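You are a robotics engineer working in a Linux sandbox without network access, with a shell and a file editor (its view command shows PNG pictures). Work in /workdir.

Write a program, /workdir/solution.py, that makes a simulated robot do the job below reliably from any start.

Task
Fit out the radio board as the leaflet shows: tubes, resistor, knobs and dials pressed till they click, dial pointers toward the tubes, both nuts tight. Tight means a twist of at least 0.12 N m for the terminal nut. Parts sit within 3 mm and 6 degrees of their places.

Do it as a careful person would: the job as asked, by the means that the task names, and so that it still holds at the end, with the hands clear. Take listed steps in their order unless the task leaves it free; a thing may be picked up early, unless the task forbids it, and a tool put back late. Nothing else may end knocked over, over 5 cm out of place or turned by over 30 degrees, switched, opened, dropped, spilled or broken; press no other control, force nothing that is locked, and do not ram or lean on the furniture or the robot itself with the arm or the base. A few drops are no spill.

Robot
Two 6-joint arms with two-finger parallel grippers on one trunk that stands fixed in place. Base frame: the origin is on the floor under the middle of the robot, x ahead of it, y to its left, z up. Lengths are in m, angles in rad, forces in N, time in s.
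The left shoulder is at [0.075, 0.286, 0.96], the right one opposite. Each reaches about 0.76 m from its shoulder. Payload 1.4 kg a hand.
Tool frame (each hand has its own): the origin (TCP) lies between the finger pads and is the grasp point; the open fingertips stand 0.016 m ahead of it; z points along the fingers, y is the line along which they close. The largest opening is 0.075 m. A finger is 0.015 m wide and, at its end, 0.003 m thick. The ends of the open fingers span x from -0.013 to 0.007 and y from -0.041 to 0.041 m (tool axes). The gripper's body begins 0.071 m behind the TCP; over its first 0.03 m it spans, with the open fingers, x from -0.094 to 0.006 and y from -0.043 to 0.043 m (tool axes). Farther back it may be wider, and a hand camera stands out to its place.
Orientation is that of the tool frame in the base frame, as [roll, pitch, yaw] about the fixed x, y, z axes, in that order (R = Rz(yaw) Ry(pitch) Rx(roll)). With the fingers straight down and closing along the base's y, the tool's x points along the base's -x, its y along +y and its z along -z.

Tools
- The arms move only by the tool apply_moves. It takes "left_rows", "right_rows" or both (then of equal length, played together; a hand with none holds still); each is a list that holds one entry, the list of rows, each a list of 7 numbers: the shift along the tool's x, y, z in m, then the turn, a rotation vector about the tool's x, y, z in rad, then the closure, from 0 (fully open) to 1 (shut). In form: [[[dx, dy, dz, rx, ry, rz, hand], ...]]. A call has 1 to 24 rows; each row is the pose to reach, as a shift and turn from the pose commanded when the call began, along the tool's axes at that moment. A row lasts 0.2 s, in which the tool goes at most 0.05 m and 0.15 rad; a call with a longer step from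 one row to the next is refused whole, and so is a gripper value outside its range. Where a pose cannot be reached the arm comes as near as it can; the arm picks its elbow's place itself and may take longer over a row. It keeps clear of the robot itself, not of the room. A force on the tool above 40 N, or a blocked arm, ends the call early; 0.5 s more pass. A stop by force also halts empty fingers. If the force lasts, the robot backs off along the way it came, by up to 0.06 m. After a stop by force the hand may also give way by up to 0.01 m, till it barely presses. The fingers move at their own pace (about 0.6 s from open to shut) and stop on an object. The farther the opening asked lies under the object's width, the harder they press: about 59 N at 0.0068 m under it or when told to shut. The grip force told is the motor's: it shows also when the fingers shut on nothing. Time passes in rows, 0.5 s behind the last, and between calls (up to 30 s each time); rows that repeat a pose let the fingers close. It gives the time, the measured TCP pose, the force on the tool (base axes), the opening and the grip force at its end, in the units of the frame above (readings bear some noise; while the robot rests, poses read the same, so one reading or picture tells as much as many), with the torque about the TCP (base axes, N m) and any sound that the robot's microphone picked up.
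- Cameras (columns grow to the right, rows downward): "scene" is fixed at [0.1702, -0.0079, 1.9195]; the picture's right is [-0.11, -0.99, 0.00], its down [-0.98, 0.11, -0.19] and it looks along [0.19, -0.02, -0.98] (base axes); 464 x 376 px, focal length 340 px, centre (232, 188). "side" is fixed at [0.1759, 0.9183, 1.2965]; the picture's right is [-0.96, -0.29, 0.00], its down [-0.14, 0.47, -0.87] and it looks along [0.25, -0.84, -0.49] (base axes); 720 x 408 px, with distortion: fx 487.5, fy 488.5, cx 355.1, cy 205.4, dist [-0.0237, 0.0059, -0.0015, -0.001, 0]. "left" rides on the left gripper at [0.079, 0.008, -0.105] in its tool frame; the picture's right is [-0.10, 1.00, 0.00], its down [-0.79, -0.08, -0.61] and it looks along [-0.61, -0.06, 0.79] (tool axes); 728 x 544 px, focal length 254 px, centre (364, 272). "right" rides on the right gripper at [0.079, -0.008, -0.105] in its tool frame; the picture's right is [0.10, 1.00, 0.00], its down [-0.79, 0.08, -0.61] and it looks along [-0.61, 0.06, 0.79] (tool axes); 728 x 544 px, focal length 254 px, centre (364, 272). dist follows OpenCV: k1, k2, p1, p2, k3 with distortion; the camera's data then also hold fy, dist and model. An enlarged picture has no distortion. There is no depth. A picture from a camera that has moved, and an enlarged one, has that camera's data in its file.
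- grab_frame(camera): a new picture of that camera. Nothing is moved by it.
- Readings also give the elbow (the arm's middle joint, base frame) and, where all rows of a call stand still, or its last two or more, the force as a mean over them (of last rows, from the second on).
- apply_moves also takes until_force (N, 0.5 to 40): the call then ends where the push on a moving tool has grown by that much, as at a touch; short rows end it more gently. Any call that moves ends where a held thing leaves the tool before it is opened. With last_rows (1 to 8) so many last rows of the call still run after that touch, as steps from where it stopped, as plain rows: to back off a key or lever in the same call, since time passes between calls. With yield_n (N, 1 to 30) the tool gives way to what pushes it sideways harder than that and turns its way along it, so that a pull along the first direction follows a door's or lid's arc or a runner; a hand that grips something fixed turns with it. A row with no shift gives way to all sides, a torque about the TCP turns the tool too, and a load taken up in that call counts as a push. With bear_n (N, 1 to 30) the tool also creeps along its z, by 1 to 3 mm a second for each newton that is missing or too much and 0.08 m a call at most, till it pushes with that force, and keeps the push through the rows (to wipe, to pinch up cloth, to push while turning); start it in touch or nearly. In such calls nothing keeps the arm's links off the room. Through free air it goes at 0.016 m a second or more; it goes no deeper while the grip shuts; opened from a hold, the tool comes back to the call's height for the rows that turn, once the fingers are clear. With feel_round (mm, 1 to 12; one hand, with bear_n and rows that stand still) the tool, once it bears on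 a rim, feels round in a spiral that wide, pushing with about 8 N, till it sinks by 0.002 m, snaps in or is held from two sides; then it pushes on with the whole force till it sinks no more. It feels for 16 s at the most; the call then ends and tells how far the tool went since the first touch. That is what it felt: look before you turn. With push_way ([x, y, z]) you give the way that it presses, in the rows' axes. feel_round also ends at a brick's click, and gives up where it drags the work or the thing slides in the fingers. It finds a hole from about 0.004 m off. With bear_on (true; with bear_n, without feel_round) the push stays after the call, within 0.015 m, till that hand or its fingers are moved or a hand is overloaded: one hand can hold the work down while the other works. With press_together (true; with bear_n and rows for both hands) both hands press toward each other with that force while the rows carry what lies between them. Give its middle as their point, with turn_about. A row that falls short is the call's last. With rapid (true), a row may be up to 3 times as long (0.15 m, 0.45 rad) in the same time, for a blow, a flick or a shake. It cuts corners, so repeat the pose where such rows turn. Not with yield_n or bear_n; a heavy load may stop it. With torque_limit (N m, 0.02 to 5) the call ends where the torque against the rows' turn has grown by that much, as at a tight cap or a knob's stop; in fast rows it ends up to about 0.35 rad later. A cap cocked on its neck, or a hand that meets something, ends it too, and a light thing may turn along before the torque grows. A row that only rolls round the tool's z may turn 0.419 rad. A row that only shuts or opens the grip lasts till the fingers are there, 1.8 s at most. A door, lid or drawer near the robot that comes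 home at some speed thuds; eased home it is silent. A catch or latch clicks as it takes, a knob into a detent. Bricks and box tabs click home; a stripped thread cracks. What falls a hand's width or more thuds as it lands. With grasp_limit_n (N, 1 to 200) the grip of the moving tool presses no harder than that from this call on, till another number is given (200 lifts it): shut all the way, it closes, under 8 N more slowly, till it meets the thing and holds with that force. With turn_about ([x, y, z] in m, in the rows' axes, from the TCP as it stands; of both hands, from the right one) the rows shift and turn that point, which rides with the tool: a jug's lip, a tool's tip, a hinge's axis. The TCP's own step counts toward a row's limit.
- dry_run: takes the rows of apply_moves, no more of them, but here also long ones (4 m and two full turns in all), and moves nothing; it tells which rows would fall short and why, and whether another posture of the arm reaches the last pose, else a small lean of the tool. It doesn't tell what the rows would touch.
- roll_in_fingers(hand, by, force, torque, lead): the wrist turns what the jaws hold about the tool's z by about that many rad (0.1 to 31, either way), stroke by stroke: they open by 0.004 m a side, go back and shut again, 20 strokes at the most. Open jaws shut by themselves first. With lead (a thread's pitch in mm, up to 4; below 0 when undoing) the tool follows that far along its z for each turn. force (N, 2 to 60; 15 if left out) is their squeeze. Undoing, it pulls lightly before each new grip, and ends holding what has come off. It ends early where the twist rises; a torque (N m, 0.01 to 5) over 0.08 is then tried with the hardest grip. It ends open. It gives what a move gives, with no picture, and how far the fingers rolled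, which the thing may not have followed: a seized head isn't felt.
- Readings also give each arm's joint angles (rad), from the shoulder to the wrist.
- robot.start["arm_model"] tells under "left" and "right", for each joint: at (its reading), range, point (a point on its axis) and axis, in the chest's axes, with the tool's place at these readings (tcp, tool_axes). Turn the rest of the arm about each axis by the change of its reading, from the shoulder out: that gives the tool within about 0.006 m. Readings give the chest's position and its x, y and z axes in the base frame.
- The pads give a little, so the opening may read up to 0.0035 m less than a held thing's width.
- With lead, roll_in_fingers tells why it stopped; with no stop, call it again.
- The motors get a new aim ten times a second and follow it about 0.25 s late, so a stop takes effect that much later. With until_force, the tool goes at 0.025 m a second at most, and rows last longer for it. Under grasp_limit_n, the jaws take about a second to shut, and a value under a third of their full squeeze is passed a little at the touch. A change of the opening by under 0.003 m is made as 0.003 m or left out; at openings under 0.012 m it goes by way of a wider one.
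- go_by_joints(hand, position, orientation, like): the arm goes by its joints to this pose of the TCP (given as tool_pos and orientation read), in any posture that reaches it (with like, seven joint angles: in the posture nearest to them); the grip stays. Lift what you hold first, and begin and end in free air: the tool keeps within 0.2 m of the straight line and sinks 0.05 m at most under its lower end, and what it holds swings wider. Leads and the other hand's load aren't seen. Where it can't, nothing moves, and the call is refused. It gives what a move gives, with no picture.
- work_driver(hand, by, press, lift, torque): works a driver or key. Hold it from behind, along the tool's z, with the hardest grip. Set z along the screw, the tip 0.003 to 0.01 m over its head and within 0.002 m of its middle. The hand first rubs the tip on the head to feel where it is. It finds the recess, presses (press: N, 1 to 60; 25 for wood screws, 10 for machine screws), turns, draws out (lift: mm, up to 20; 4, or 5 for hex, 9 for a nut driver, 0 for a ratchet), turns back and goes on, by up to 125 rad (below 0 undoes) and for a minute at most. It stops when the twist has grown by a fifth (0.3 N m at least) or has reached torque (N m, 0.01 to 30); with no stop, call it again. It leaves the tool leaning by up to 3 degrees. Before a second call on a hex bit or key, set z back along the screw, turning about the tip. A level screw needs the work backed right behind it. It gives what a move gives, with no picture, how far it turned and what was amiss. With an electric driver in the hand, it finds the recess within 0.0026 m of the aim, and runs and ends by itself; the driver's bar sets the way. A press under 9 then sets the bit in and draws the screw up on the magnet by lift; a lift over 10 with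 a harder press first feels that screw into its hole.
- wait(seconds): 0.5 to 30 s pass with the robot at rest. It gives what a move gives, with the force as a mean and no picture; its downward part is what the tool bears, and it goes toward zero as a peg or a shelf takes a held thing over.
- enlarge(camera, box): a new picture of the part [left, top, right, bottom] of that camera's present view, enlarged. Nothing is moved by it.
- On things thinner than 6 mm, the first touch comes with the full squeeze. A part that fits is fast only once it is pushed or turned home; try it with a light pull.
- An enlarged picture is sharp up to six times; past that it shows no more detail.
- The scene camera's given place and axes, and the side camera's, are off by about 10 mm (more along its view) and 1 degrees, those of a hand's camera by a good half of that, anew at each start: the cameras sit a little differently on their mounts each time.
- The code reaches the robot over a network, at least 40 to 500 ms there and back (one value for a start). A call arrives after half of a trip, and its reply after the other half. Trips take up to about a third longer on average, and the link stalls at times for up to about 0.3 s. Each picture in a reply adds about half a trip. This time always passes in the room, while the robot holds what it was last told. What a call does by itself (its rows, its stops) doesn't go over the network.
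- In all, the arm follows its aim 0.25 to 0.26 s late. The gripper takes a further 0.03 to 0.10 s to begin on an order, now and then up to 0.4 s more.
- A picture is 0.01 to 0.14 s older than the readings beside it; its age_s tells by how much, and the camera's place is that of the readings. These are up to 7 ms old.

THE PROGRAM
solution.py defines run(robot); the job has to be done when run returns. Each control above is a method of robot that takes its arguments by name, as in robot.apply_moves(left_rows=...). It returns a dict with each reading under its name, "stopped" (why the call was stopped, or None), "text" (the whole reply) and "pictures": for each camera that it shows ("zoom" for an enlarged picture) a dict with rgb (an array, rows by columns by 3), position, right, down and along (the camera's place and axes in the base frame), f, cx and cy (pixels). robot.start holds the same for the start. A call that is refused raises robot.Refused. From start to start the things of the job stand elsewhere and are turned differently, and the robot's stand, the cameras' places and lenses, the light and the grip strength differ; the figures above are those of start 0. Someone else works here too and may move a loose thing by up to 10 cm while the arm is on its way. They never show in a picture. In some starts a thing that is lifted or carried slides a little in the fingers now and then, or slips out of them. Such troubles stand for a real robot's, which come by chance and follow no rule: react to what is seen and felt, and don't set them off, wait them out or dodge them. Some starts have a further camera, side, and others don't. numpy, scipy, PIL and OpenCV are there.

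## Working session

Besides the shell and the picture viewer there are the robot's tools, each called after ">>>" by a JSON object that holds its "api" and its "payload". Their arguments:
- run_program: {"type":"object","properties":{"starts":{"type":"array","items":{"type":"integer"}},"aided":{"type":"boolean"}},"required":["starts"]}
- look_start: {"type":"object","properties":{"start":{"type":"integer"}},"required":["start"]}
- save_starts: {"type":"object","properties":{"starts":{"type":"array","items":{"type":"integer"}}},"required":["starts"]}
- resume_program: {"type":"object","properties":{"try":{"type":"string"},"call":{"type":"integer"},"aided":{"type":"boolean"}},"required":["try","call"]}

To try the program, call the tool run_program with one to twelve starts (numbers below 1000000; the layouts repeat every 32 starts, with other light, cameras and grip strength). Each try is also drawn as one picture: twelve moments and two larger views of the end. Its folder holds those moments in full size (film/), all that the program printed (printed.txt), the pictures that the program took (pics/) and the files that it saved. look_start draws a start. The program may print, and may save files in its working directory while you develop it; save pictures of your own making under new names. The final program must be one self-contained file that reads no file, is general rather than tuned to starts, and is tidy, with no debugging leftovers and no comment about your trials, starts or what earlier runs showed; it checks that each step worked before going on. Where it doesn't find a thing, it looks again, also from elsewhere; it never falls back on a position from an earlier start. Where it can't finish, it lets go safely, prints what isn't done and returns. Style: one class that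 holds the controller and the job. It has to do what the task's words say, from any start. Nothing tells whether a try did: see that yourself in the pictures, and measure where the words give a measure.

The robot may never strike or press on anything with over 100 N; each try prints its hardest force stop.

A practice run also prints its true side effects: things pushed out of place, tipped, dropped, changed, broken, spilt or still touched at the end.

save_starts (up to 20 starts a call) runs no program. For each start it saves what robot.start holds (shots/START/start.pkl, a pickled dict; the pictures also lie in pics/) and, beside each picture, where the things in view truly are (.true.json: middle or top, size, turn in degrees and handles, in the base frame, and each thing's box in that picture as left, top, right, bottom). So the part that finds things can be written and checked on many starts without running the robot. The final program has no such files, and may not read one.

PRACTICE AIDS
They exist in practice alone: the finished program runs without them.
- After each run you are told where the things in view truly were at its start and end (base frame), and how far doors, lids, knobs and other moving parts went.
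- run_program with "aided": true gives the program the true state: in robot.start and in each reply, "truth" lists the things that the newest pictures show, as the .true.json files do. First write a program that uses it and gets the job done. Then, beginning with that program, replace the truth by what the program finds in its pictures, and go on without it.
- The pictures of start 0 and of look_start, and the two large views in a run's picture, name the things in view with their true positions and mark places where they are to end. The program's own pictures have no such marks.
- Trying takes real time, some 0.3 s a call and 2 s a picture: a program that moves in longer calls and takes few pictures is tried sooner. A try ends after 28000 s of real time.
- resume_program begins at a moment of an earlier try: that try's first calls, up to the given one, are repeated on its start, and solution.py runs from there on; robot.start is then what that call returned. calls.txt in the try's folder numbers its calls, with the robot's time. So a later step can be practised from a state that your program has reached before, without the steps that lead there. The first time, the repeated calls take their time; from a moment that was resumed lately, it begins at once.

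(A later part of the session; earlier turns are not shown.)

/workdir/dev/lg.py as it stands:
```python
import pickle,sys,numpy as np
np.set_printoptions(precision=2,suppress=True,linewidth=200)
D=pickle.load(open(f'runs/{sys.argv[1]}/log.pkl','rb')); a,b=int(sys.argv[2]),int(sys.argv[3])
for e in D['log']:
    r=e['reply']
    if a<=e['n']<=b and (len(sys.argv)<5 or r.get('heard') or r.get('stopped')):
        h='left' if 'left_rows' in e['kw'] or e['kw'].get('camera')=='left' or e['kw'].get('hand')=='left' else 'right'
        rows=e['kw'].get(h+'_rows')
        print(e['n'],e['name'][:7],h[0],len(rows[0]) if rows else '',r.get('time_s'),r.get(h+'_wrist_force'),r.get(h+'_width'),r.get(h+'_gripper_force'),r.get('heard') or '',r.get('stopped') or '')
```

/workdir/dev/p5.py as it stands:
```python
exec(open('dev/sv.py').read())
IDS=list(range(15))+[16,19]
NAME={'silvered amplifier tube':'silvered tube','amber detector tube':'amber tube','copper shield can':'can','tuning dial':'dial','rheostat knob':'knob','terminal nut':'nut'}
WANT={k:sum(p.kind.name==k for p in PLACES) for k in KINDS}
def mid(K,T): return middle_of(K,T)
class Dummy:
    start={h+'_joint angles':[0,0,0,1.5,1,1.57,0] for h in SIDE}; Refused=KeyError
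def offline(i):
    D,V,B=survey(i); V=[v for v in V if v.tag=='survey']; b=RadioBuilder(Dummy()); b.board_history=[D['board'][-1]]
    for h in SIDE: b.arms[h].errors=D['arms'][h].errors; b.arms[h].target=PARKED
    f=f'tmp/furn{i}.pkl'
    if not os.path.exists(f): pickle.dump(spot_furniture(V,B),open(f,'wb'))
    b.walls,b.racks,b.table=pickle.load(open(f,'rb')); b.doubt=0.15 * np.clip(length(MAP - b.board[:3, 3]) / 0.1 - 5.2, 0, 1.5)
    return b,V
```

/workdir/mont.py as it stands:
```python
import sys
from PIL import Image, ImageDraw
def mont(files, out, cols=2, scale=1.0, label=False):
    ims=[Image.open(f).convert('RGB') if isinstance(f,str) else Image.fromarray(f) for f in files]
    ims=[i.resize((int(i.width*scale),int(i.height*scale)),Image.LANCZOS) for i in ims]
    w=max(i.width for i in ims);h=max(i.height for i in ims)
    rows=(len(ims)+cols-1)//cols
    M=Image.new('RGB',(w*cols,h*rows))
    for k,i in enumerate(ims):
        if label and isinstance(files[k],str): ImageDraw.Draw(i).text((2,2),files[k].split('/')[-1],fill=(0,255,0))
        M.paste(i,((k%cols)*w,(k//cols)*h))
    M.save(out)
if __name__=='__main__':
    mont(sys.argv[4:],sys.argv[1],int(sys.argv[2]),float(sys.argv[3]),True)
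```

```bash
cd /workdir; cat src/e_find.py src/f_handle.py src/g_job.py
```

```text
    # Finding things

    def survey(self):
        """Views of the whole table from both hands."""
        views = []
        for hand, side in SIDE.items():
            for x, y, heading, lean in OUTLOOKS:
                angles = self.solve(hand, shift(x, y * side, 0.98) @ pointing(heading * side, lean))
                if not np.isnan(angles).any() and self.clearances(hand, angles, self.obstacles(hand)).min() > 15 * MM:
                    self.travel(hand, angles)
                    views.append(self.hide_hand(self.look(hand, box=WIDE)))
        return views

    def view_of(self, points, elevation, distance, earlier):
        """Go and look at these points from about this elevation, and from another side than in the earlier views."""
        middle = points.mean(0)

        def cost(rays):
            alike = sum(np.maximum(unit(rays) @ unit(view.pose[:3, 3] - middle) - 0.75, 0) for view in earlier)
            return 2 * abs(np.arcsin(unit(rays)[:, 2]) - elevation) + 4 * length(rays) + 6 * alike

        _, angles, hand = min((self.vantage(hand, middle, cost, distance) for hand in SIDE), key=first_of)
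        if angles is None:
            raise Failed("there is no place to look from")
        self.travel(hand, angles)
        return self.hide_hand(self.look(hand, points))

    def search(self, views, parts, least):
        """Find in these views where the given parts lie, if they show with at least this merit."""
        fixed = self.walls + [place_block(self.board, BOARD_BLOCKS[0])]
        for view in views:
            view.wood, view.usual = wood_map(view, self.table, fixed + self.racks)
        maps = {height * MM: tint_maps(views, height * MM) for height in (7, 17, 35, 60)}
        for kind_of_part in KINDS.values():
            lost = [part for part in parts if part.kind is kind_of_part]
            if lost:
                taken = fixed + [item for part in self.parts if part.pose is not None
                                 for item in blocks_of(part.kind, part.pose)]
                poses = search_parts(views, maps, kind_of_part, self.table, taken, self.doubt, len(lost), least)
                # Those nearest to the row of sockets go first, before tall tubes stand beside them.
                poses.sort(key=lambda pose: length(((invert(self.board) @ pose)[:2, 3] - (0, 0.1)) * (0.4, 1)))
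                for part, pose in zip(lost, poses):
                    part.pose, part.last_seen = pose, middle_of(part.kind, pose)
                note('found', kind_of_part.name, [middle_of(kind_of_part, pose) * 1e3 for pose in poses])

    def take_stock(self):
        """Calibrate the arms and find the board, its surroundings and the parts."""
        for hand, arm in self.arms.items():
            arm.width = 0.0
            self.play(hand, [PARKED])
        for hand in SIDE:
            self.calibrate_arm(hand)
        views = self.survey()
        self.walls, self.racks, self.table = spot_furniture(views, self.board)
        self.doubt = 0.15 * np.clip(length(MAP - self.board[:3, 3]) / 0.1 - 5.2, 0, 1.5)
        self.search(views, self.parts, 0.4)

    def examine(self, part):
        """Look closely at a loose part, from several sides if need be; tells whether it is really there."""
        kind_of_part, views = part.kind, []
        for remaining in (2, 1, 0):
            elevation = 24 if kind_of_part.extras else 55
            views.append(self.view_of(corners_of(kind_of_part, part.pose, 20 * MM), elevation * DEG, (0.16, 0.4), views))
            middle = shift(*middle_of(kind_of_part, part.pose))
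            ends = (0,) if is_upright(part.pose) else (0, np.pi)
            fits = [max((check_part(views, kind_of_part, shift(*shake) @ middle @ turn(Z, end) @ invert(middle) @ part.pose)
                         for shake in np.array([(0, 0), (1, 0), (-1, 0), (0, 1), (0, -1)]) * 9 * MM), key=first_of)
                    for end in ends]
            share, pose = max(fits, key=first_of)
            lead = np.inf
            if kind_of_part.period and share > 0.5:
                lead, pose = max((find_spin(views[-1], kind_of_part, self.refit(views[-1], kind_of_part, pose).pose)
                                  for good, pose in fits if good > 0.8 * share), key=first_of)
            note('examine', views[-1].hand, [fit[0] for fit in fits], lead, (middle_of(kind_of_part, pose) - middle[:3, 3]) * 1e3)
            if share > 0.45:
                part.pose, part.last_seen = pose, middle_of(kind_of_part, pose)
                if (share > 0.6 or len(views) > 1) and (lead > 2 or not remaining):
                    return True
            elif len(views) > 1 or share < 0.3:
                break
        self.doubt += 0.12 * (length((MAP - part.last_seen)[..., :2]) < 0.03)
        return False

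    def locate(self, part):
        """Make sure where a loose part lies: if it is not where it was, look round there and then everywhere."""
        for wider in (False, False, True, True):
            if part.pose is not None and self.examine(part):
                return
            part.pose, views = None, []
            if wider or part.last_seen is None:
                self.search(self.survey(), [part], 0.3)
            else:
                for _ in range(3):
                    views.append(self.view_of(square_round(np.r_[part.last_seen[:2], TABLE], 0.13), 70 * DEG, (0.28, 0.45), views))
                self.search(views, [part], 0.6)
        raise Failed("it is not to be found")

    def refit(self, view, kind_of_part, pose):
        """Fit a resting part closely, near a known pose."""
        return fit_part(view, kind_of_part, pose, resting(kind_of_part, pose, 4, 1, 0.4, 6), (7, 4, 2, 1), 0.3 * MM)

    def fit_board(self, view):
        """The board's pose as it shows in a view, whatever may hide some of it."""
        arm, clear = self.arms[view.hand], view.clear.copy()
        self.hide_hand(view)
        for part in self.parts:
            pose = self.tool(view.hand, view.angles) @ invert(arm.grasp) if part is arm.held else part.pose
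            for item in [] if pose is None else blocks_of(part.kind, pose):
                hide(view, block_points(item))
        for spread, reaches in ((3, (6, 3, 1.5, 0.8, 0.5)), (8, (14, 9, 6, 3, 1.5, 0.8, 0.5))):
            fit = fit_edges([view], board_edges, self.board, certainty(spread, spread, 2, 0.4, 0.4, spread / 6), reaches)
            note('  board', S(invert(self.board) @ fit.pose), fit.share, fit.count)
            if fit.share > 0.35:
                view.clear = clear
                if length((fit.pose - self.board)[:2, 3]) > 7 * MM:
                    self.move_board(fit.pose)
                return fit.pose
        self.board_lost = True
        raise Failed("the board does not show where it was")

    def see_held(self, hand, around=None):
        """Measure how the part sits in the fingers, in a view that also shows the surroundings of a point."""
        arm = self.arms[hand]
        kind_of_part = arm.held.kind
        points = corners_of(kind_of_part, self.tool(hand) @ invert(arm.grasp), 8 * MM)
        view = self.look(hand, points if around is None else np.vstack([points, square_round(around, 0.06)]))
        tool, taken = self.tool(hand, view.angles), invert(arm.first_grasp)
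        steady, slid = (fit_part(view, kind_of_part, tool @ taken,
                                 reframe(certainty(slide, 1.5, slide, 0.7, swivel, 0.7), taken), reaches, 0.3 * MM)
                        for slide, swivel, reaches in ((1.5, 0.6, (4, 2, 1, 0.6)), (6, 8, (12, 7, 4, 2, 1, 0.6))))
        fit = slid if slid.share > steady.share + 0.06 else steady
        lead, spun = find_spin(view, kind_of_part, fit.pose) if kind_of_part.period else (0, fit.pose)
        spin = heading_of(invert(fit.pose) @ spun)
        pose = fit.pose @ turn(Z, 0.4 * spin * (lead > 2) if abs(spin) < 7 * DEG else spin * (lead > 3))
        note('  held', S(arm.first_grasp @ invert(tool) @ pose), (steady.share, slid.share), lead)
        if fit.share < 0.33:
            raise Failed("it does not show in the fingers")
        arm.grasp = invert(pose) @ tool
        arm.first_grasp = arm.grasp if fit is slid else invert(pose) @ fit.pose @ arm.first_grasp
        return view

    def measure(self, hand, seat):
        """Where the held part is, in the board's frame."""
        view = self.see_held(hand, (self.board @ seat)[:3, 3])
        return invert(self.fit_board(view)) @ self.tool(hand, view.angles) @ invert(self.arms[hand].grasp)

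    def see_seated(self, part, hand=None):
        """How far a part on the board is off its known pose, and that pose, as this hand or a fresh view shows it."""
        points = np.vstack([square_round(part.pose[:3, 3], 0.06), corners_of(part.kind, part.pose, 5 * MM)])
        view = self.hide_hand(self.look(hand, points)) if hand else self.view_of(points, 45 * DEG, (0.16, 0.4), [])
        seat = invert(self.board) @ part.pose
        expected = self.fit_board(view) @ seat
        # The mount holds it from the sides, which settles what one view leaves open.
        fit = fit_part(view, part.kind, expected, resting(part.kind, expected, 1, 3, 1.5, 3), (6, 3, 1.5, 1), 0.2 * MM)
        note('seated', S(invert(expected) @ fit.pose), fit.share)
        return invert(expected) @ fit.pose if fit.share > 0.3 else None, expected

    # Handling

    def aimed(self, hand):
        return self.tool(hand, self.arms[hand].target)

    def grip(self, hand, width):
        arm = self.arms[hand]
        arm.width = width
        self.play(hand, [arm.target], arm.force)
        return self.reply[hand + "_width"]

    def glide(self, hand, pose, spacing=8 * MM, force=FREE):
        """Move the tool straight to a pose."""
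        self.play(hand, self.line(hand, self.aimed(hand), pose, spacing), force)

    def bear(self, hand, force, steps=3):
        """Push with a force, by aiming as far off as the soft joints give."""
        self.play(hand, [self.arms[hand].target] * steps, force)

    def close_in(self, hand, part, grasp):
        """Bring the tool by sight to a pose in a resting part's frame."""
        self.travel(hand, self.solve(hand, part.pose @ grasp @ shift(z=-BACK_OFF)))
        for back in (BACK_OFF / 3, 0, 0, 0):
            view = self.hide_hand(self.look(hand, corners_of(part.kind, part.pose, 8 * MM)))
            fit = self.refit(view, part.kind, part.pose)
            note('  see', S(invert(part.pose) @ fit.pose), fit.share)
            if fit.share < 0.33 or length(fit.pose[:3, 3] - part.pose[:3, 3]) > 12 * MM:
                raise Failed("it is no longer where it was")
            part.pose = fit.pose
            tool, goal = self.tool(hand, view.angles), part.pose @ grasp @ shift(z=-back)
            miss = (invert(tool) @ goal)[:3, 3]
            if length(miss * (1, 0.6, 1)) < 1.5 * MM:
                break
            self.glide(hand, shift(*(goal - tool)[:3, 3] * 0.7) @ self.aimed(hand) if length(miss) < 6 * MM else goal)
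        note(' near', miss * 1e3)

    def drag(self, part, hand, touch, way):
        """Draw a part that no grasp reaches toward open ground, under the shut fingertips."""
        self.grip(hand, 0)
        self.close_in(hand, part, invert(part.pose) @ shift(z=2 * HOVER) @ part.pose @ touch)
        self.glide(hand, shift(z=-2 * HOVER) @ self.aimed(hand), 1.5 * MM, (0, 0, -2.5))
        part.pose = shift(*way) @ part.pose
        self.glide(hand, shift(*way) @ self.aimed(hand), 4 * MM, (0, 0, -2.5))
        self.bear(hand, FREE)
        self.glide(hand, shift(z=LIFT) @ self.aimed(hand))

    def take(self, hand, part, grasp):
        """Close in on a part and grip it."""
        arm = self.arms[hand]
        self.grip(hand, jaws(part.kind, GAP))
        self.close_in(hand, part, grasp)
        width = self.grip(hand, 0)
        note('gripped', width * 1e3)
        if not -5 * MM < width - jaws(part.kind, 0) < 2 * MM:
            self.grip(hand, jaws(part.kind, GAP))
            raise Failed("the fingers did not close on it properly")
        arm.grasp = arm.first_grasp = centred(invert(part.pose) @ self.tool(hand))
        arm.held, part.pose = part, None

    def pick(self, hand, part, grasp):
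        """Take a part, lift it and see how it sits in the fingers."""
        self.take(hand, part, grasp)
        self.glide(hand, shift(z=LIFT) @ self.aimed(hand))
        self.see_held(hand)

    def let_go(self, hand, pose):
        """Leave the held part at this pose."""
        arm = self.arms[hand]
        self.bear(hand, FREE, 2)
        part, arm.held = arm.held, None
        part.pose, part.last_seen = pose, middle_of(part.kind, pose)
        self.grip(hand, jaws(part.kind, GAP))
        self.glide(hand, self.aimed(hand) @ shift(z=-BACK_OFF))

    def set_down(self, hand, stopovers=None):
        """Put the held part on the bare table, where it can be taken up well again."""
        arm = self.arms[hand]
        pose = self.destination(hand, *(stopovers or self.stopovers(arm.held)), LIFT)
        if pose is None:
            raise Failed("there is no room to put it down")
        self.travel(hand, self.solve(hand, shift(z=LIFT) @ pose @ arm.grasp))
        self.see_held(hand)
        self.glide(hand, shift(z=5 * MM) @ pose @ arm.grasp)
        self.glide(hand, shift(z=-1.5 * MM) @ pose @ arm.grasp, 2 * MM)
        self.let_go(hand, pose)

    def align(self, hand, seat, play):
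        """Bring the held part by sight to a pose on the board."""
        arm, goal = self.arms[hand], self.aimed(hand)
        for gain in (1, 0.7, 0.5, 0.5, 0.5, 0.5):
            self.ease_in(hand, goal, shift(z=-HOVER) @ goal)
            seen = self.measure(hand, seat)
            miss = to_step(invert(seen) @ settle_spin(arm.held.kind, seat, seen))
            note(' align', (seen - seat)[:3, 3] * 1e3, miss[3:] / DEG)
            if length(miss[:3]) > 25 * MM or length(miss[3:]) > 25 * DEG:
                raise Failed("it has shifted in the fingers")
            if length((seen - seat)[:3, 3] * (1, 1, 0.2)) < play and length(miss[3:] * (1, 1, 0.7)) < 1.5 * DEG:
                break
            goal = goal @ invert(arm.grasp) @ to_pose(gain * miss) @ arm.grasp
        return seen

    def enter(self, hand, spot, seat):
        """Lower the held part into its mount; where it lands beside it, lift it and correct the aim."""
        self.travel(hand, self.solve(hand, self.board @ shift(z=spot.headroom) @ seat @ self.arms[hand].grasp))
        if spot.headroom > spot.entry + 20 * MM:
            self.align(hand, shift(z=spot.headroom) @ seat, 2.5 * MM)
        self.glide(hand, shift(z=spot.entry + HOVER - spot.headroom) @ self.aimed(hand))
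        offset = np.zeros(2)
        for attempt in range(7):
            seen = self.align(hand, shift(*offset, spot.entry + HOVER) @ seat, 1 * MM)
            top = self.aimed(hand)
            self.glide(hand, shift(z=spot.lowered - (seen - seat)[2, 3]) @ top, 2 * MM)
            if spot.guided:
                self.bear(hand, (0, 0, -4), 4)
            miss = (self.measure(hand, seat) - seat)[:3, 3]
            note(' probe', miss * 1e3, self.reply[hand + '_wrist_force'], self.sounds[-2:])
            if spot.guided and spot.entry - miss[2] > max(2.5 * MM, 0.32 * spot.entry) and length(miss[:2]) < 4 * MM:
                return self.glide(hand, shift(z=-spot.lowered) @ self.aimed(hand), force=(0, 0, -4))
            if not spot.guided and miss[2] < spot.lowered + 4 * MM and length(miss[:2]) < 1.5 * MM:
                return None
            self.glide(hand, top)
            offset = np.clip(offset - 0.6 * miss[:2] + self.random.normal(size=2) * 0.25 * MM * attempt, -3 * MM, 3 * MM)
        raise Failed("it does not go into its place")

    def press(self, hand):
        """Push the held part harder and harder; tells whether it clicked."""
        for force in PUSHES:
            if "snap" not in str(self.sounds):
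                with suppress(Stopped):
                    self.bear(hand, force)
                note(' press', force, self.sounds[-1], self.reply[hand + '_wrist_force'], self.reply['stopped'] and 'stop')
        return "snap" in str(self.sounds)

    def press_home(self, hand, part, seat):
        """Press the held part until it clicks. Where no click is heard, a light pull tells whether it is fast."""
        height = 0.0
        if not self.press(hand):
            self.bear(hand, FREE)
            height = (self.measure(hand, seat) - seat)[2, 3]
            self.glide(hand, shift(z=height + 8 * MM) @ self.aimed(hand), 3 * MM)
            part.seated = (self.measure(hand, seat) - seat)[2, 3] < height + 3 * MM
            note(' pull', height * 1e3, part.seated)
            if not part.seated:
                raise Failed("it does not click")
            self.glide(hand, shift(z=-8 * MM) @ self.aimed(hand))
        self.let_go(hand, self.board @ shift(z=height) @ seat)
        if height > 1.5 * MM:
            raise Failed("it sticks short of its place")

    def insert(self, hand, part, pose):
        """Put the held part in its place, let go of it and make sure that it is there."""
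        seat = invert(self.board) @ pose
        self.sounds = []
        self.enter(hand, part.place, seat)
        if part.place.snaps:
            part.seated = True
            return self.press_home(hand, part, seat)
        self.let_go(hand, self.board @ seat)
        for witness in (hand, None):
            error, _ = self.see_seated(part, witness)
            if error is not None and length(error[:3, 3]) < 3 * MM and length(to_step(error)[3:]) < 5 * DEG:
                part.seated = True
                return None
        part.pose = part.pose if error is None else part.pose @ error
        raise Failed("it does not sit right")

    def press_again(self, part):
        """Take a part that sticks in its mount anew, and press it home."""
        options = [(cost, hand, grasp) for hand in SIDE for grasp, cost in zip(*self.holds(hand, part, part.pose, LIFT))]
        if not options:
            raise Failed("no grasp reaches it")
        _, hand, grasp = min(options, key=first_of)
        seat = invert(self.board) @ part.pose
        seat[2, 3] = part.place.seat[2, 3]
        self.sounds = []
        self.take(hand, part, grasp)
        self.press_home(hand, part, seat)

    # Tightening

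    def plan_strokes(self, part):
        """The hand, and its grasps in clockwise order, that give the longest free stroke round a nut."""
        seat, best = self.board @ part.place.seat, (0, None, None)
        for hand in SIDE:
            obstacles = self.obstacles(hand, without=part)
            for lean in np.arange(-0.6, 1.1, 0.1):
                grasps = (shift(z=part.kind.grip[1:].mean()) @ pointing(-np.arange(NOTCHES) * 2 * np.pi / NOTCHES, lean)
                          @ shift(2.5 * MM, 0, -8.5 * MM))
                free = sum(self.rate_poses(hand, shift(z=depth) @ seat @ grasps, obstacles, jaws(part.kind, 4 * MM))
                           for depth in (0, -THREAD, LIFT)) < 15
                runs = np.array([np.roll(free, -k) for k in range(NOTCHES // 2)]).cumprod(0).sum(0)
                merit = (runs.max() - 3) * (1 - 0.3 * abs(lean))
                if merit > best[0]:
                    best = merit, hand, np.roll(grasps, -runs.argmax(), 0)[:runs.max()]
        if best[1] is None:
            raise Failed("there is no room to turn it")
        note('strokes', best[1], len(best[2]), describe(seat @ best[2][len(best[2]) // 2]))
        return best[1:]

    def sweep(self, hand, poses):
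        """Pass through these tool poses; gives the twist about the vertical that is felt at the end."""
        angles = self.solve(hand, poses)
        if np.isnan(angles).any(1).all():
            raise Failed("the way leads out of reach")
        self.play(hand, angles[~np.isnan(angles).any(1)])
        return self.reply[hand + "_ft_torque"][2]

    def tighten(self, part):
        """Run a nut down in a light grip, which slips once it is seated, and then pull it tight in a hard one."""
        hand, grasps = self.plan_strokes(part)
        loose, middle = jaws(part.kind, 4 * MM), len(grasps) // 2
        seat = self.board @ part.place.seat
        part.pose = shift(z=part.pose[2, 3] - seat[2, 3]) @ seat
        self.grip(hand, loose)
        self.travel(hand, self.solve(hand, shift(z=LIFT) @ part.pose @ grasps[middle]))
        self.glide(hand, shift(z=12 * MM) @ part.pose @ grasps[middle])
        self.glide(hand, self.see_seated(part, hand)[1] @ grasps[middle])
        self.sweep(hand, self.aimed(hand) @ invert(grasps[middle]) @ grasps[:middle][::-1])
        advance, idle, passes = PITCH * (len(grasps) - 1) / NOTCHES, [], 0
        for stroke in range(int(1.8 * THREAD / advance) + 4):
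            if stroke % round(PITCH / advance) == 0:
                error, pose = self.see_seated(part, hand)
                if error is None:
                    raise Failed("it does not show on its post")
                part.pose, pose = part.pose @ shift(z=error[2, 3]), pose @ shift(z=error[2, 3])
            nearly_down = len(idle) > 1 and seat[2, 3] - part.pose[2, 3] > THREAD - 1.2 * MM
            way = pose @ shift(z=-np.linspace(0, advance, len(grasps))) @ grasps
            self.grip(hand, jaws(part.kind, -1.8 * MM))
            idle.append(self.sweep(hand, way[:-2] if nearly_down else way))
            if nearly_down:
                twist = self.pull_tight(hand, pose, way[-3], np.median(idle))
                passes = passes + 1 + (twist > AMPLE_TWIST) if twist > TWIST else 0
            note(' stroke', stroke, (seat - part.pose)[2, 3] * 1e3, idle[-1], passes, self.reply[hand + '_width'])
            self.grip(hand, loose)
            if passes >= 4:
                return self.glide(hand, shift(z=LIFT) @ self.aimed(hand))
            if not passes:
                part.pose, pose = part.pose @ shift(z=-advance), pose @ shift(z=-advance)
            self.sweep(hand, way[-3 if nearly_down else -1::-1])
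        raise Failed("it does not get tight")

    def pull_tight(self, hand, pose, tool, idle):
        """Turn a nut on by small steps in the hardest grip; gives the highest twist that it has borne."""
        self.grip(hand, 0)
        highest = 0.0
        for angle in np.arange(3, 16, 3) * DEG:
            twist = self.sweep(hand, pose @ turn(Z, [-angle, -angle]) @ invert(pose) @ tool) - idle
            note('  twist', twist, self.sounds[-1])
            highest = max(highest, twist)
            if highest > AMPLE_TWIST or (angle > 5 * DEG and highest < 0.4 * TWIST):
                break
        return highest

    # The job

    def withdraw(self, hand):
        """Draw a hand out of whatever it was at. What may be fast on the board is let go, never lifted."""
        arm = self.arms[hand]
        if arm.held and arm.held.seated:
            self.let_go(hand, self.tool(hand) @ invert(arm.grasp))
        if arm.held and self.reply[hand + "_width"] < arm.held.kind.grip[0]:
            arm.held.last_seen, arm.held = middle_of(arm.held.kind, self.tool(hand) @ invert(arm.grasp)), None
        if self.clearances(hand, arm.target, self.obstacles(hand)).min() < 8 * MM:
            if not arm.held and self.reply[hand + "_gripper_force"] > 3 and self.reply[hand + "_width"] > 3 * MM:
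                self.grip(hand, min(self.reply[hand + "_width"] + 2 * GAP, OPENING))
            ways = [shift(z=LIFT) @ self.aimed(hand), self.aimed(hand) @ shift(z=-LIFT)][::1 if arm.held else -1]
            for pose in [way for way in ways if not np.isnan(self.solve(hand, way)).any()][:1]:
                self.glide(hand, pose)

    def recover(self):
        """After a mishap: draw the hands back, find the board if it is lost and put down what is still held."""
        for hand in SIDE:
            self.withdraw(hand)
        if self.board_lost:
            hand = "right" if self.arms["left"].held else "left"
            for each in (OTHER[hand], hand):
                self.park(each)
            try:
                self.overlook_board(hand)
            finally:
                self.play(hand, [PARKED])
        for hand, arm in self.arms.items():
            if arm.held:
                self.set_down(hand)

    def persist(self, step, part):
        """Repeat a step until it tells that it is done or one trouble keeps coming back; tells whether it got there."""
        troubles, troubled = [], False
        for _ in range(14):
            try:
                if troubled:
                    self.recover()
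                    troubled = False
                if step(part):
                    return True
            except (Failed, self.robot.Refused) as trouble:
                print(f"{part.kind.name}: {trouble}")
                troubles, troubled = troubles + [str(trouble)], True
                if troubles.count(troubles[-1]) > 3:
                    break
        return False

    def fetch(self, part, stopovers=None):
        """Pick a part up, drawing it out first if need be; gives the hand and the stopovers, if it needs one."""
        for _ in range(5):
            self.locate(part)
            plan = self.plan_pick(part, stopovers)
            if plan:
                hand, grasp, stopovers = plan
                note('grasp', hand, describe(part.pose @ grasp))
                self.pick(hand, part, grasp)
                return hand, stopovers
            plan = self.plan_drag(part)
            if plan:
                self.drag(part, *plan)
            elif stopovers:
                break
            else:
                self.make_room(part)
        raise Failed("no grasp reaches it")

    def move_aside(self, part, reserved):
        """Put a part on the open table, clear of these obstacles."""
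        self.reserved = reserved
        stopovers, self.reserved = self.stopovers(part), []
        self.set_down(*self.fetch(part, stopovers))

    def make_room(self, part):
        """Move the loose part aside that is most in the way of reaching this one."""
        middle = middle_of(part.kind, part.pose)
        loose = {length(middle_of(other.kind, other.pose) - middle): other for other in self.parts
                 if other is not part and other.pose is not None and not other.seated}
        if min(loose, default=1) > 0.16:
            raise Failed("it is out of reach")
        self.move_aside(loose[min(loose)], [block(shift(*middle), 0, 0, -0.1, 0.1, 0.16)])

    def keep_reachable(self, part):
        """Move a part to the open table if those fitted before it would shut it in."""
        before = self.parts[:[other is part for other in self.parts].index(True)]
        if part.pose is None or not before or length((invert(self.board) @ part.pose)[:2, 3] / (0.36, 0.27)) > 1:
            return True
        poses = [other.pose for other in before]
        for other in before:
            other.pose = self.board @ other.place.seat
        shut_in = all(self.holds(hand, part, part.pose, LIFT)[1].min(initial=np.inf) > 4.5 for hand in SIDE)
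        reserved = [item for other in before for item in blocks_of(other.kind, other.pose)]
        for other, pose in zip(before, poses):
            other.pose = pose
        if shut_in:
            note('shut in', part.kind.name)
            self.move_aside(part, reserved)
        return True

    def fit(self, part):
        """Take a part to its place, or to a stopover if no single grasp does; tells whether it is fitted."""
        if not part.seated:
            hand, stopovers = self.fetch(part)
            seat = (self.board @ part.place.seat)[None]
            pose = None if stopovers else self.destination(hand, seat, 0, part.place.headroom)
            if pose is None:
                self.set_down(hand, stopovers)
                return False
            note('insert', describe(pose @ self.arms[hand].grasp))
            self.insert(hand, part, pose)
        elif part.place.snaps:
            self.press_again(part)
        if part.kind.name == "nut":
            self.tighten(part)
        return True

    def build(self):
        try:
            self.take_stock()
            for part in self.parts:
                if not self.persist(self.keep_reachable, part):
                    self.recover()
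            for part in self.parts:
                note('==', part.kind.name)
                part.done = self.persist(self.fit, part)
                if not part.done:
                    break
        except (Failed, self.robot.Refused) as trouble:
            print(f"Cannot go on: {trouble}")
        self.finish()
        missing = [part.kind.name for part in self.parts if not part.done]
        print("Not done: " + ", ".join(missing) if missing else "The radio is fitted out.")

    def finish(self):
        """Let go of everything and draw both arms back."""
        for _ in range(3):
            try:
                self.recover()
                for hand in SIDE:
                    self.park(hand)
                return
            except (Failed, self.robot.Refused) as trouble:
                print(f"Drawing back: {trouble}")


def run(robot):
    RadioBuilder(robot).build()
```

```bash
cd /workdir; cat mk.sh dev/tap.py dev/full.py dev/tr.py dev/nts.py dev/vw.py; ls dev; nproc; free -g
```

```text
#!/bin/bash
# mk.sh NAME [checkpoint.pkl]
cd /workdir; cat src/[a-y]_*.py dev/tap.py > solution.py
python - "$2" >> solution.py <<'P'
import sys,base64,zlib
print('CHECKPOINT =',repr(base64.b64encode(zlib.compress(open(sys.argv[1],'rb').read())).decode() if sys.argv[1] else ''))
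P
cat "dev/$1.py" >> solution.py; python -m py_compile solution.py


import pickle, time, os, sys, base64, zlib, traceback
np.set_printoptions(precision=2, suppress=True, linewidth=200)
def S(T): return to_step(T) / np.repeat([MM, DEG], 3)
class Tap:
    def __init__(s, robot):
        s._r = robot; s.start = robot.start; s.Refused = robot.Refused; s.n = 0; s.log = []; s.truth = robot.start.get('truth'); s.views = []; s.tag = ''
    def __getattr__(s, name):
        def call(**kw):
            s.n += 1
            r = getattr(s._r, name)(**kw)
            s.log.append(dict(n=s.n, name=name, kw=kw, tag=s.tag, reply={k: v for k, v in r.items() if k != 'pictures'},
                              pics={k: {a: b for a, b in p.items() if a != 'rgb'} for k, p in (r.get('pictures') or {}).items()}))
            if r.get('truth'): s.truth = r['truth']
            return r
        return call
def harness(robot):
    tap = Tap(robot); b = RadioBuilder.__new__(RadioBuilder)
    if CHECKPOINT:
        st = pickle.loads(zlib.decompress(base64.b64decode(CHECKPOINT)))
        tap.n = st.pop('n'); tap.start = dict(tap.start, pictures=st.pop('lens'))
        for p in tap.start['pictures'].values(): p['rgb'] = np.zeros(p.pop('shape'), np.uint8)
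        b.__init__(tap); b.__dict__.update(st)
        for p, pl in zip(b.parts, PLACES): p.kind, p.place = pl.kind, pl
    else: b.__init__(tap)
    look = b.look
    def logged(hand, *a, **kw):
        v = look(hand, *a, **kw)
        tap.views.append(dict(n=tap.n, tag=tap.tag, hand=hand, angles=v.angles, pose=v.pose, errors=b.arms[hand].errors, width=b.reply[hand + '_width'], target=b.arms[hand].target, grasp=b.arms[hand].grasp)); return v
    b.look = logged
    return tap, b
def state(tap, b):
    st = {k: v for k, v in b.__dict__.items() if k != 'robot' and not callable(v)}
    st['reply'] = {k: v for k, v in st['reply'].items() if k not in ('pictures', 'truth', 'arm_model')}
    st['n'] = tap.n; st['lens'] = {k: dict({a: c for a, c in p.items() if a != 'rgb'}, shape=p['rgb'].shape) for k, p in tap.start['pictures'].items()}
    for p in b.parts: p.kind = p.place = None
    data = pickle.dumps(st)
    for p, pl in zip(b.parts, PLACES): p.kind, p.place = pl.kind, pl
    return data
def checkpoint(tap, b, name=''):
    open(f'ck_{tap.n}.pkl', 'wb').write(state(tap, b))
    if name: print('checkpoint', name, tap.n)
def finish(tap, b):
    pickle.dump(dict(log=tap.log, views=tap.views, arms={h: SimpleNamespace(errors=a.errors) for h, a in b.arms.items()}, board=b.board_history, sightings=b.sightings), open('log.pkl', 'wb'))
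def describe(T):
    z = T[:3, 2]; return 'lean %.0f to %.0f cam %.0f tilt %.0f' % (np.arccos(-z[2]) / DEG, np.arctan2(z[1], z[0]) / DEG, np.arcsin(-T[2, 0]) / DEG, np.arcsin(T[2, 1]) / DEG)
def fmt(x):
    if isinstance(x, (float, np.floating)): return '%.2f' % x
    if isinstance(x, np.ndarray): return '[' + ' '.join('%.1f' % v for v in x.ravel()) + ']'
    if isinstance(x, dict): return ' '.join(k[0] + ':' + fmt(v) for k, v in x.items())
    if isinstance(x, (list, tuple)): return '(' + ' '.join(fmt(v) for v in x) + ')'
    return str(x)
NOTES = []; TAP = [None]
def note(*a):
    t = TAP[0]; NOTES.append((f'{t.n} ' if t else '') + ' '.join(fmt(x) for x in a))
import builtins
def print(*a): note('!!', *a)
def run(robot):
    tap, b = harness(robot); TAP[0] = tap; bugs = [0]; t0 = time.process_time()
    def guard(f):
        def g(part):
            try: return f(part)
            except (Failed, robot.Refused): raise
            except Exception as e:
                note('BUG', traceback.format_exc()); bugs[0] += 1; raise Failed('bug ' + repr(e))
        return g
    def flush(): open('notes.txt', 'w').write('\n'.join(NOTES) + '\n')
    try:
        if not CHECKPOINT:
            b.take_stock(); checkpoint(tap, b)
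            for part in b.parts: b.persist(guard(b.keep_reachable), part)
        for k, part in enumerate(b.parts):
            if part.done: continue
            if all(a.held is None for a in b.arms.values()): checkpoint(tap, b)
            note('==', k, part.kind.name, 't', b.reply['time_s'], 'cpu', time.process_time() - t0); tries = [0]
            def step(p):
                tries[0] += 1
                return tries[0] > 7 or guard(b.fit)(p)
            part.done = b.persist(step, part) and tries[0] <= 7
            if not part.done: b.finish()
            flush()
            if bugs[0] > 6 or sum(not p.done for p in b.parts[:k + 1]) > 3: break
        b.finish()
    except Exception: note('BUG', traceback.format_exc())
    flush(); finish(tap, b)
    builtins.print('not done', [k for k, p in enumerate(b.parts) if not p.done], 'troubles', sum('!!' in n for n in NOTES), 'bugs', sum('BUG' in n for n in NOTES))
import sys,glob,re
for d in sorted(glob.glob(f'/workdir/runs/{sys.argv[1]}_start*'),key=lambda d:int(d.split('start')[1])):
    L=open(d+'/notes.txt').read().split('\n'); part=''; out=[]
    for l in L:
        if ' == ' in l: part=l.split()[2]
        if '!!' in l or 'BUG' in l:
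            t=re.sub(r'stopped in row \d+ \((\w)\w+ hand\)',r'\1',l.split('!! ')[-1].replace('silvered tube','silv')).split(';')[0][:48]
            if out and out[-1][1:3]==[part,t]: out[-1][3]+=1
            else: out.append([l.split()[0],part,t,1])
    print(d.split('_')[-1])
    for n,p,t,k in out: print('   ',n,'#'+p,t,'x%d'%k if k>1 else '')
import sys,re
run,a,b=sys.argv[1],int(sys.argv[2]),int(sys.argv[3]); skip=sys.argv[4] if len(sys.argv)>4 else '^$'
for l in open(f'/workdir/runs/{run}/notes.txt'):
    m=re.match(r'(\d+) ',l)
    if m and a<=int(m[1])<=b and not re.search(skip,l): print(l.rstrip()[:140])
exec(open('/workdir/dev/lib2.py').read())
ims=[]; cols,sc=int(sys.argv[1]),float(sys.argv[2])
for a in sys.argv[3:]:
    run,ns=a.split(':'); D=loadlog(run)
    for n in map(int,ns.split(',')):
        n=min((v['n'] for v in D['views']),key=lambda k:abs(k-n))
        v=runview(D,run,n); im=bright(v.rgb,.7); cv2.putText(im,run[9:]+':'+str(n),(10,40),0,1.2,(255,255,0),2); ims.append(im)
mont(ims,'/workdir/tmp/m.png',cols,sc)
b1.py
b2.py
b3.py
b4.py
b5.py
b6.py
b7.py
c1.py
c2.py
e1.py
e2.py
e3.py
e4.py
e5.py
env0.py
exp.py
full.py
kin.py
lg.py
lib.py
lib2.py
mk.sh
nts.py
p1.py
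p10.py
p11.py
p12.py
p13.py
p2.py
p3.py
p4.py
p5.py
p6.py
p7.py
p8.py
p9.py
refine.py
s1.py
sv.py
tap.py
tr.py
trk.py
vw.py
x1.py
x10.py
x2.py
x3.py
x4.py
x5.py
x6.py
x7.py
x8.py
x9.py
2
               total        used        free      shared  buff/cache   available
Mem:               3           0           3           0           0           3
Swap:              0           0           0
```

```bash
cd /workdir; cat dev/lib2.py; cat dev/s1.py; ls runs | tail -15; du -sh runs; df -h . | tail -1; python dev/tr.py 027 | head -90
```

```text
import glob
exec(''.join(open(f).read() for f in sorted(glob.glob('/workdir/src/[a-y]_*.py')))); exec(open('/workdir/dev/tap.py').read())
def qof(r,h):
    q,m=r[h+'_joint angles'],-SIDE[h]; return np.array([m*q[0],q[1],q[3],q[4],m*(q[5]-np.pi/2),m*q[6]])
def told(r,h):
    T=shift(*r[h+'_tool_pos']); T[:3,:3]=Rotation.from_euler('xyz',r[h+'_orientation']).as_matrix(); return T
def commands(D):
    cmd={}
    for e in D['log']:
        r,kw=e['reply'],e['kw']
        if e['name']=='go_by_joints':
            T=shift(*kw['position']); T[:3,:3]=Rotation.from_euler('xyz',kw['orientation']).as_matrix(); cmd[kw['hand']]=T
        if e['name']=='apply_moves':
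            h='left' if 'left_rows' in kw else 'right'
            rows=cmd[h]@to_pose(np.array(kw[h+'_rows'][0])[:,:6]); cmd[h]=rows[-1]
            yield e,h,rows
def loadlog(n): return pickle.load(open(f'/workdir/runs/{n}/log.pkl','rb'))
import json,sys
from PIL import Image
sys.path.insert(0,'/workdir')
from mont import mont
def runview(D,run,n,mask=False):
    r=[v for v in D['views'] if v['n']==n][0]; e=[e for e in D['log'] if e['n']==n][0]; p=list(e['pics'].values())[0]
    im=np.array(Image.open(e['file']).convert('RGB')); T=tool_pose(r['hand'],r['angles'],r['errors'])
    v=SimpleNamespace(smoothed={},hand=r['hand'],angles=r['angles'],n=n,tool=T,grasp=r.get('grasp'),width=r['width'],pose=r['pose'].copy(),focal=p['f'],centre=np.array([p['cx'],p['cy']]),image=np.sqrt(im.astype(np.float32)/255+.01),clear=np.zeros(im.shape[:2],np.uint8),rgb=im,rec=r)
    v.clear[3:-3,3:-3]=255
    if mask:
        for c in finger_corners(r['width'])+[BODY]: hide(v,carry(T,c))
    return v
def draw(v,E,pose,im=None,col=(0,255,0),r=6):
    if im is None: im=v.rgb.copy()
    for u in project(v,carry(pose,E[:,:3])): cv2.circle(im,tuple((u*8).clip(-1e5,1e5).astype(int).tolist()),r,col,-1,cv2.LINE_AA,3)
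    return im
def bright(im,g=.6): return (255*(im/255.)**g).astype(np.uint8)
def nextgrasp(D,n): return [v for v in D['views'] if v['n']>n][0]['grasp']
def loadlog(run):
    d=f'/workdir/runs/{run}';D=pickle.load(open(d+'/log.pkl','rb'))
    F=sorted((f for f in glob.glob(d+'/pics/*.png') if not f.split('/')[-1].startswith('000')),key=lambda f:int(f.split('/')[-1].split('_')[0]))
    P=[e for e in D['log'] if e['pics']]
    for e,f in zip(P,F[len(F)-len(P):]): e['file']=f
    D['by']={e['n']:e for e in D['log']}; D['notes']=open(d+'/notes.txt').read().split('\n'); return D
exec(open('dev/p5.py').read())
class Sim(RadioBuilder):
    def angles(s,h): return s.arms[h].target if hasattr(s,'arms') and h in s.arms else PARKED
    def play(s,h,path,force=FREE):
        a=s.arms[h]; path=np.array(path); assert not np.isnan(path).any(); a.target=path[-1]
        s.reply=dict(s.reply); s.reply[h+'_width']=a.width; s.reply[h+'_gripper_force']=0; s.reply[h+'_wrist_force']=0
    def ease_in(s,h,pose,on): s.arms[h].target=s.line(h,pose,pose)[-1]; s.line(h,pose,on)
    def grip(s,h,w):
        s.arms[h].width=w; r=w or jaws(s.cur.kind,0); s.reply[h+'_width']=r; return r
    def look(s,h,points=None,box=None): return SimpleNamespace(hand=h,angles=s.arms[h].target,pose=s.camera(h))
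    def hide_hand(s,v): return v
    def locate(s,p):
        s.cur=p; v=s.view_of(corners_of(p.kind,p.pose,.02),(24 if p.kind.extras else 55)*DEG,(.16,.4),[]); r=v.pose[:3,3]-mid(p.kind,p.pose); note('view',v.hand,length(r),np.arcsin(unit(r)[2])/DEG)
    def refit(s,v,k,pose): return SimpleNamespace(pose=pose,share=1)
    def see_held(s,h,around=None): s.reply[h+'_width']=jaws(s.arms[h].held.kind,0)
    def measure(s,h,seat):
        T=invert(s.board)@s.tool(h)@invert(s.arms[h].grasp); return shift(z=-min((T-seat)[2,3],.02))@T if s.leaning else T
    leaning=False
    def bear(s,h,f,steps=3): s.leaning=f[2]<0
    def press(s,h): return True
    def see_seated(s,p,h=None): return shift(),p.pose
    def tighten(s,part):
        h,G=s.plan_strokes(part); part.pose=s.board@part.place.seat; s.grip(h,jaws(part.kind,.004)); s.travel(h,s.solve(h,shift(z=LIFT)@part.pose@G[len(G)//2])); part.pose=shift(z=-THREAD)@part.pose; s.arms[h].target=s.solve(h,shift(z=LIFT)@part.pose@G[-3]); len(G)<14 and print('   strokes',h,len(G),describe(part.pose@G[len(G)//2]))
    def drag(s,p,*k): a=mid(p.kind,p.pose); super().drag(p,*k); print('   drag',p.kind.name,a[:2],'->',mid(p.kind,p.pose)[:2],[n for n in NOTES if n.startswith('drag')][-1])
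    def set_down(s,h,st=None): p=s.arms[h].held; a=mid(p.kind,s.tool(h)@invert(s.arms[h].grasp)); super().set_down(h,st); print('   down',p.kind.name,h,a[:2],'->',mid(p.kind,p.pose)[:2],is_upright(p.pose))
def sim(i):
    D=load(f'01[23]_start{i}'); b=Sim(Dummy()); b.board_lost=False; b.board_history=[D['board'][-1]]; b.reply={h+k:0 for h in SIDE for k in ('_width','_gripper_force')}
    for h in SIDE: b.arms[h].errors=D['arms'][h].errors; b.arms[h].target=PARKED
    b.walls,b.racks,b.table=pickle.load(open(f'tmp/furn{i}.pkl','rb'))
    for p,T in zip(b.parts,pickle.load(open(f'tmp/res{i}.pkl','rb'))):
        m=mid(p.kind,T); flip=shift(*m)@turn(Z,np.pi)@shift(*-m)@T
        if i==3 and is_upright(T) and 'tube' in p.kind.name: T=shift(.457,.335,TABLE+.005) if m[0]>.3 else shift(.197,.309,TABLE)@p.kind.rests[0]
        if i==4 and p.kind.name=='red coil': T=flip
        if i==8 and m[0]>.68 and 'silv' in p.kind.name: T=shift(.019,.011)@flip
        p.pose=T; p.last_seen=m
    return b
if __name__=='__main__':
  for i in map(int,sys.argv[1:]):
    t0=time.time(); b=sim(i); NOTES.clear(); print('START',i,b.board_history[-1])
    for p in b.parts: b.persist(b.keep_reachable,p)
    for k,p in enumerate(b.parts):
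        note('==',k,p.kind.name); n=[0]
        def step(p):
            n[0]+=1
            return True if n[0]>4 else b.fit(p)
        b.persist(step,p)
        if not p.seated:
            print('   FAILED',k,p.kind.name,p.last_seen[:2],p.pose[:3,2] if p.pose is not None else None); p.pose=b.board@p.place.seat
            for a in b.arms.values(): a.held=None; a.target=PARKED
    open(f'tmp/notes{i}.txt','w').write('\n'.join(NOTES)); print('   time',round(time.time()-t0),flush=True)
025_start9
026_start4
026_start9
027_start1
027_start10
027_start11
027_start12
027_start13
027_start14
027_start16
027_start19
027_start2
027_start3
027_start5
027_start8
4.1G	runs
/dev/vda        252G  6.4G   75G   8% /
start1
    281 #5 green coil: it is no longer where it was 
start2
start3
    169 #2 silv: the fingers did not close on it properly x2
    313 #3 silv: the way leads out of reach 
    574 #8 can: l: the held thing left the tool 
    651 #8 can: it is not to be found x4
start5
    278 #4 amber tube: it does not show in the fingers 
    394 #5 green coil: it does not go into its place 
    395 #5 green coil: there is no room to put it down x4
    395 #5 Drawing back: there is no room to put it down x3
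    471 #6 red coil: it does not go into its place 
    472 #6 red coil: there is no room to put it down x4
    472 #6 Drawing back: there is no room to put it down x3
    477 #7 blue coil: it is no longer where it was 
    478 #7 blue coil: there is no room to put it down x4
    479 #7 Drawing back: there is no room to put it down x3
    627 #11 nut: r: the held thing left the tool 
start8
    78 # red coil: it is no longer where it was 
    140 #1 silv: the way leads out of reach 
    344 #6 red coil: the way leads out of reach x2
    414 #7 blue coil: it is no longer where it was 
    921 #15 dial: the way leads out of reach 
    932 #15 dial: it is no longer where it was x3
start10
    510 #7 blue coil: it does not go into its place 
    511 #7 blue coil: there is no room to put it down x4
    511 #7 Drawing back: there is no room to put it down x3
    594 #10 resistor: it is no longer where it was 
    595 #10 resistor: there is no room to put it down x4
    596 #10 Drawing back: there is no room to put it down x3
    601 #11 nut: it is no longer where it was 
    602 #11 nut: there is no room to put it down x4
    602 #11 Drawing back: there is no room to put it down x3
start11
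    165 # resistor: no grasp reaches it x3
    501 #4 amber tube: it does not show in the fingers 
    845 #10 resistor: the way leads out of reach x2
    995 #11 nut: the board does not show where it was x2
    1342 #16 dial: r: the force on the tool passed its limit  x3
    1379 #16 dial: it is no longer where it was 
    1391 #16 dial: the way leads out of reach 
    1397 #16 dial: it is no longer where it was 
    1405 #16 dial: r: the force on the tool passed its limit  
start12
    221 #1 silv: it has shifted in the fingers 
start13
    266 #3 silv: l: the held thing left the tool 
    610 #9 can: l: the held thing left the tool 
    690 #9 can: it is not to be found x4
    1173 #12 nut: it is out of reach 
start14
    335 #5 green coil: there is no room to put it down x4
    335 #5 Drawing back: there is no room to put it down x3
    461 #8 can: the way leads out of reach x2
    580 #10 resistor: it does not click 
start16
    137 #1 silv: l: the held thing left the tool 
    400 #8 can: it does not sit right 
    496 #11 nut: it is no longer where it was 
    518 #11 nut: there is no free way 
    733 #12 nut: r: the held thing left the tool 
    794 #12 nut: the board does not show where it was 
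    1139 #12 nut: it does not get tight x3
    1885 #12 nut: the board does not show where it was 
    1905 #13 knob: the fingers did not close on it properly 
start19
    513 #10 resistor: it does not click 
```

```bash
cd /workdir; python dev/nts.py 027_start3 560 660 | head -50; python dev/nts.py 027_start13 598 640 | head -30; python dev/nts.py 027_start16 722 800 | head -50; ls runs/027_start3 | head -40; python dev/lg.py 027_start3 570 577
```

```text
560   board [-0.5 0.5 0.9 0.3 -0.1 -0.1] 0.69 113.27
560 seated [0.5 1.5 1.1 -0.2 0.2 -0.8] 0.80
560 == 8 can t 873.80 cpu 119.08
563 examine left (0.87) inf [1.6 -0.3 -0.9]
563 plan l:(1276 0.00) r:(0 99.00) direct (0.23 left)
563 grasp left lean 45 to -60 cam 45 tilt 0
566   see [1.0 -0.3 0.9 -0.0 -0.2 -0.0] 0.81
568   see [-0.0 -1.2 0.6 -0.2 -0.1 -0.0] 0.80
570   see [-0.0 0.3 0.0 -0.1 -0.1 -0.0] 0.83
570  near [-0.6 1.9 -0.4]
571 gripped 47.50
573   held [0.7 -0.6 0.3 -0.2 -0.2 -0.0] (0.84 0.83) 0
573 destination 0.13
573 insert lean 45 to 19 cam 45 tilt -0
574 !! can: stopped in row 12 (left hand): the held thing left the tool; the commanded pose is now the measured one
581 found can ([531.7 196.5 773.0])
583 examine left (0.11) inf [8.9 0.2 -0.0]
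590 found can ()
619 found can ([352.2 262.8 773.0])
622 examine left (0.28) inf [17.7 -3.2 -0.0]
651 found can ([349.3 258.2 773.0])
651 !! can: it is not to be found
654 examine left (0.34) inf [-0.3 -13.5 -0.1]
656 examine left (0.30) inf [-0.6 -13.7 -0.1]
599   see [0.5 0.9 -0.6 0.1 -0.1 0.0] 0.90
601   see [-0.2 1.2 0.3 0.1 -0.0 0.0] 0.85
603   see [0.1 -0.3 0.5 0.2 0.0 -0.0] 0.80
605   see [0.2 -1.4 0.3 0.0 -0.1 0.0] 0.81
606  near [1.4 1.9 -0.3]
607 gripped 47.60
609   held [0.4 -1.1 0.1 0.0 -0.2 0.0] (0.84 0.84) 0
609 destination 0.13
609 insert lean 42 to -14 cam 42 tilt 0
610 !! can: stopped in row 6 (left hand): the held thing left the tool; the commanded pose is now the measured one
617 found can ([349.8 167.5 773.0])
619 examine left (0.45) inf [-20.8 -0.6 0.0]
621 examine left (0.43) inf [-22.5 0.7 -0.0]
627 found can ()
722   see [-0.9 0.0 1.5 -0.1 -0.0 -0.0] 0.85
724   see [-0.1 1.0 0.8 -0.0 -0.0 -0.0] 0.92
726   see [-0.1 0.3 0.3 -0.0 -0.0 -0.0] 0.94
728   see [0.2 0.0 0.3 -0.0 -0.0 -0.0] 0.94
729  near [-1.6 -0.4 -0.1]
730 gripped 21.50
732   held [-0.5 -0.3 -0.4 0.0 0.0 -0.0] (0.85 0.85) 0
732 destination 1.54
733 !! nut: stopped in row 20 (right hand): the held thing left the tool; the commanded pose is now the measured one
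740 found nut ([410.6 -216.1 746.5])
742 examine right (0.77) inf [-1.5 -0.8 -0.1]
742 plan l:(0 99.00) r:(1777 0.88) direct (inf left)
742 detour (2.94 right) 1.03
742 grasp right lean 37 to 1 cam 37 tilt -0
745   see [-2.1 1.3 -1.1 0.0 -0.0 0.0] 0.63
747   see [1.9 -1.6 -0.6 -0.0 -0.0 -0.0] 0.66
749   see [0.6 0.1 -0.4 0.0 0.0 -0.0] 0.71
749  near [-1.0 0.2 0.5]
750 gripped 21.80
752   held [1.2 -0.6 0.0 -0.1 0.0 0.0] (0.58 0.59) 0
752 destination 1.46
754   held [1.1 -0.5 0.0 -0.1 0.1 0.0] (0.60 0.61) 0
761 examine right (0.76) inf [-2.9 -2.0 -0.1]
761 plan l:(1924 0.81) r:(1384 0.82) direct (0.95 left)
761 grasp left lean 28 to -92 cam 28 tilt 0
765   see [-4.9 -1.6 0.3 -0.0 0.0 0.0] 0.41
767   see [7.4 2.5 -1.4 -0.0 0.1 0.0] 0.60
769   see [1.0 -0.0 -1.3 0.0 0.0 -0.0] 0.62
771   see [-0.3 -0.3 -0.5 -0.0 0.0 0.0] 0.62
771  near [0.9 0.2 0.5]
772 gripped 21.50
774   held [-0.3 0.0 -0.5 -0.0 0.0 0.0] (0.57 0.59) 0
774 destination 0.12
774 insert lean 28 to -105 cam 28 tilt 0
778   held [-0.4 -0.0 -0.5 -0.0 -0.0 -0.0] (0.59 0.62) 0
778   board [0.4 -0.5 -0.6 -0.0 0.1 0.4] 0.62 43.10
778  align [-0.2 0.5 -1.3] [-0.3 -0.4 -0.0]
781   held [-0.5 -0.1 -0.6 -0.0 0.0 0.0] (0.62 0.63) 0
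781   board [0.2 -1.1 -0.8 -0.1 0.2 0.5] 0.64 26.05
781  probe [-1.4 -0.1 0.0] (-0.90 1.30 1.00) (None None)
786   board [-0.1 -0.5 -0.7 -0.1 0.2 0.4] 0.69 38.08
786 seated [0.1 0.4 -1.9 0.1 0.2 -0.0] 0.39
786 strokes left 12 lean 6 to -129 cam -6 tilt 0
791   board [0.2 -1.1 -0.1 0.2 0.1 0.3] 0.58 48.46
791 seated [0.1 -0.2 -1.4 -0.1 -0.1 -0.0] 0.48
794   board [0.4 0.1 -0.1 0.0 -0.0 0.2] 0.31 9.02
794   board [0.4 -0.5 0.7 0.0 0.1 0.2] 0.34 9.91
794 !! nut: the board does not show where it was
798 sight left (0.41 396.19)
799 strokes left 12 lean 17 to -122 cam -17 tilt 0
calls.txt
ck_1058.pkl
ck_1163.pkl
ck_1197.pkl
ck_1225.pkl
ck_1252.pkl
ck_153.pkl
ck_286.pkl
ck_394.pkl
ck_445.pkl
ck_477.pkl
ck_520.pkl
ck_560.pkl
ck_69.pkl
ck_885.pkl
ck_915.pkl
ck_944.pkl
ck_97.pkl
film
film.png
log.pkl
notes.txt
pics
printed.txt
solution.py
570 enlarge l  None None None None  
571 apply_m l 1 889.2 [-0.8, -0.8, 1.6] 0.0475 52.2  
572 apply_m l 4 890.7 [1.2, -0.5, -4.0] 0.0475 52.3  
573 enlarge l  None None None None  
574 apply_m l 21 894.4 [0.7, -0.1, 0.3] 0.0 40.6  stopped in row 12 (left hand): the held thing left the tool; the commanded pose is now the measured one
575 go_by_j l  895.3 [-0.8, -0.1, 0.9] 0.0 40.5  
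576 apply_m l 6 897.2 [2.6, -1.2, -0.5] 0.0 40.9  
577 enlarge l  None None None None  
```

```bash
cd /workdir; python dev/vw.py 3 0.62 027_start3:583,622,654 027_start13:619,621 027_start16:742,761 027_start5:345,352
```

```text
(no output)
```

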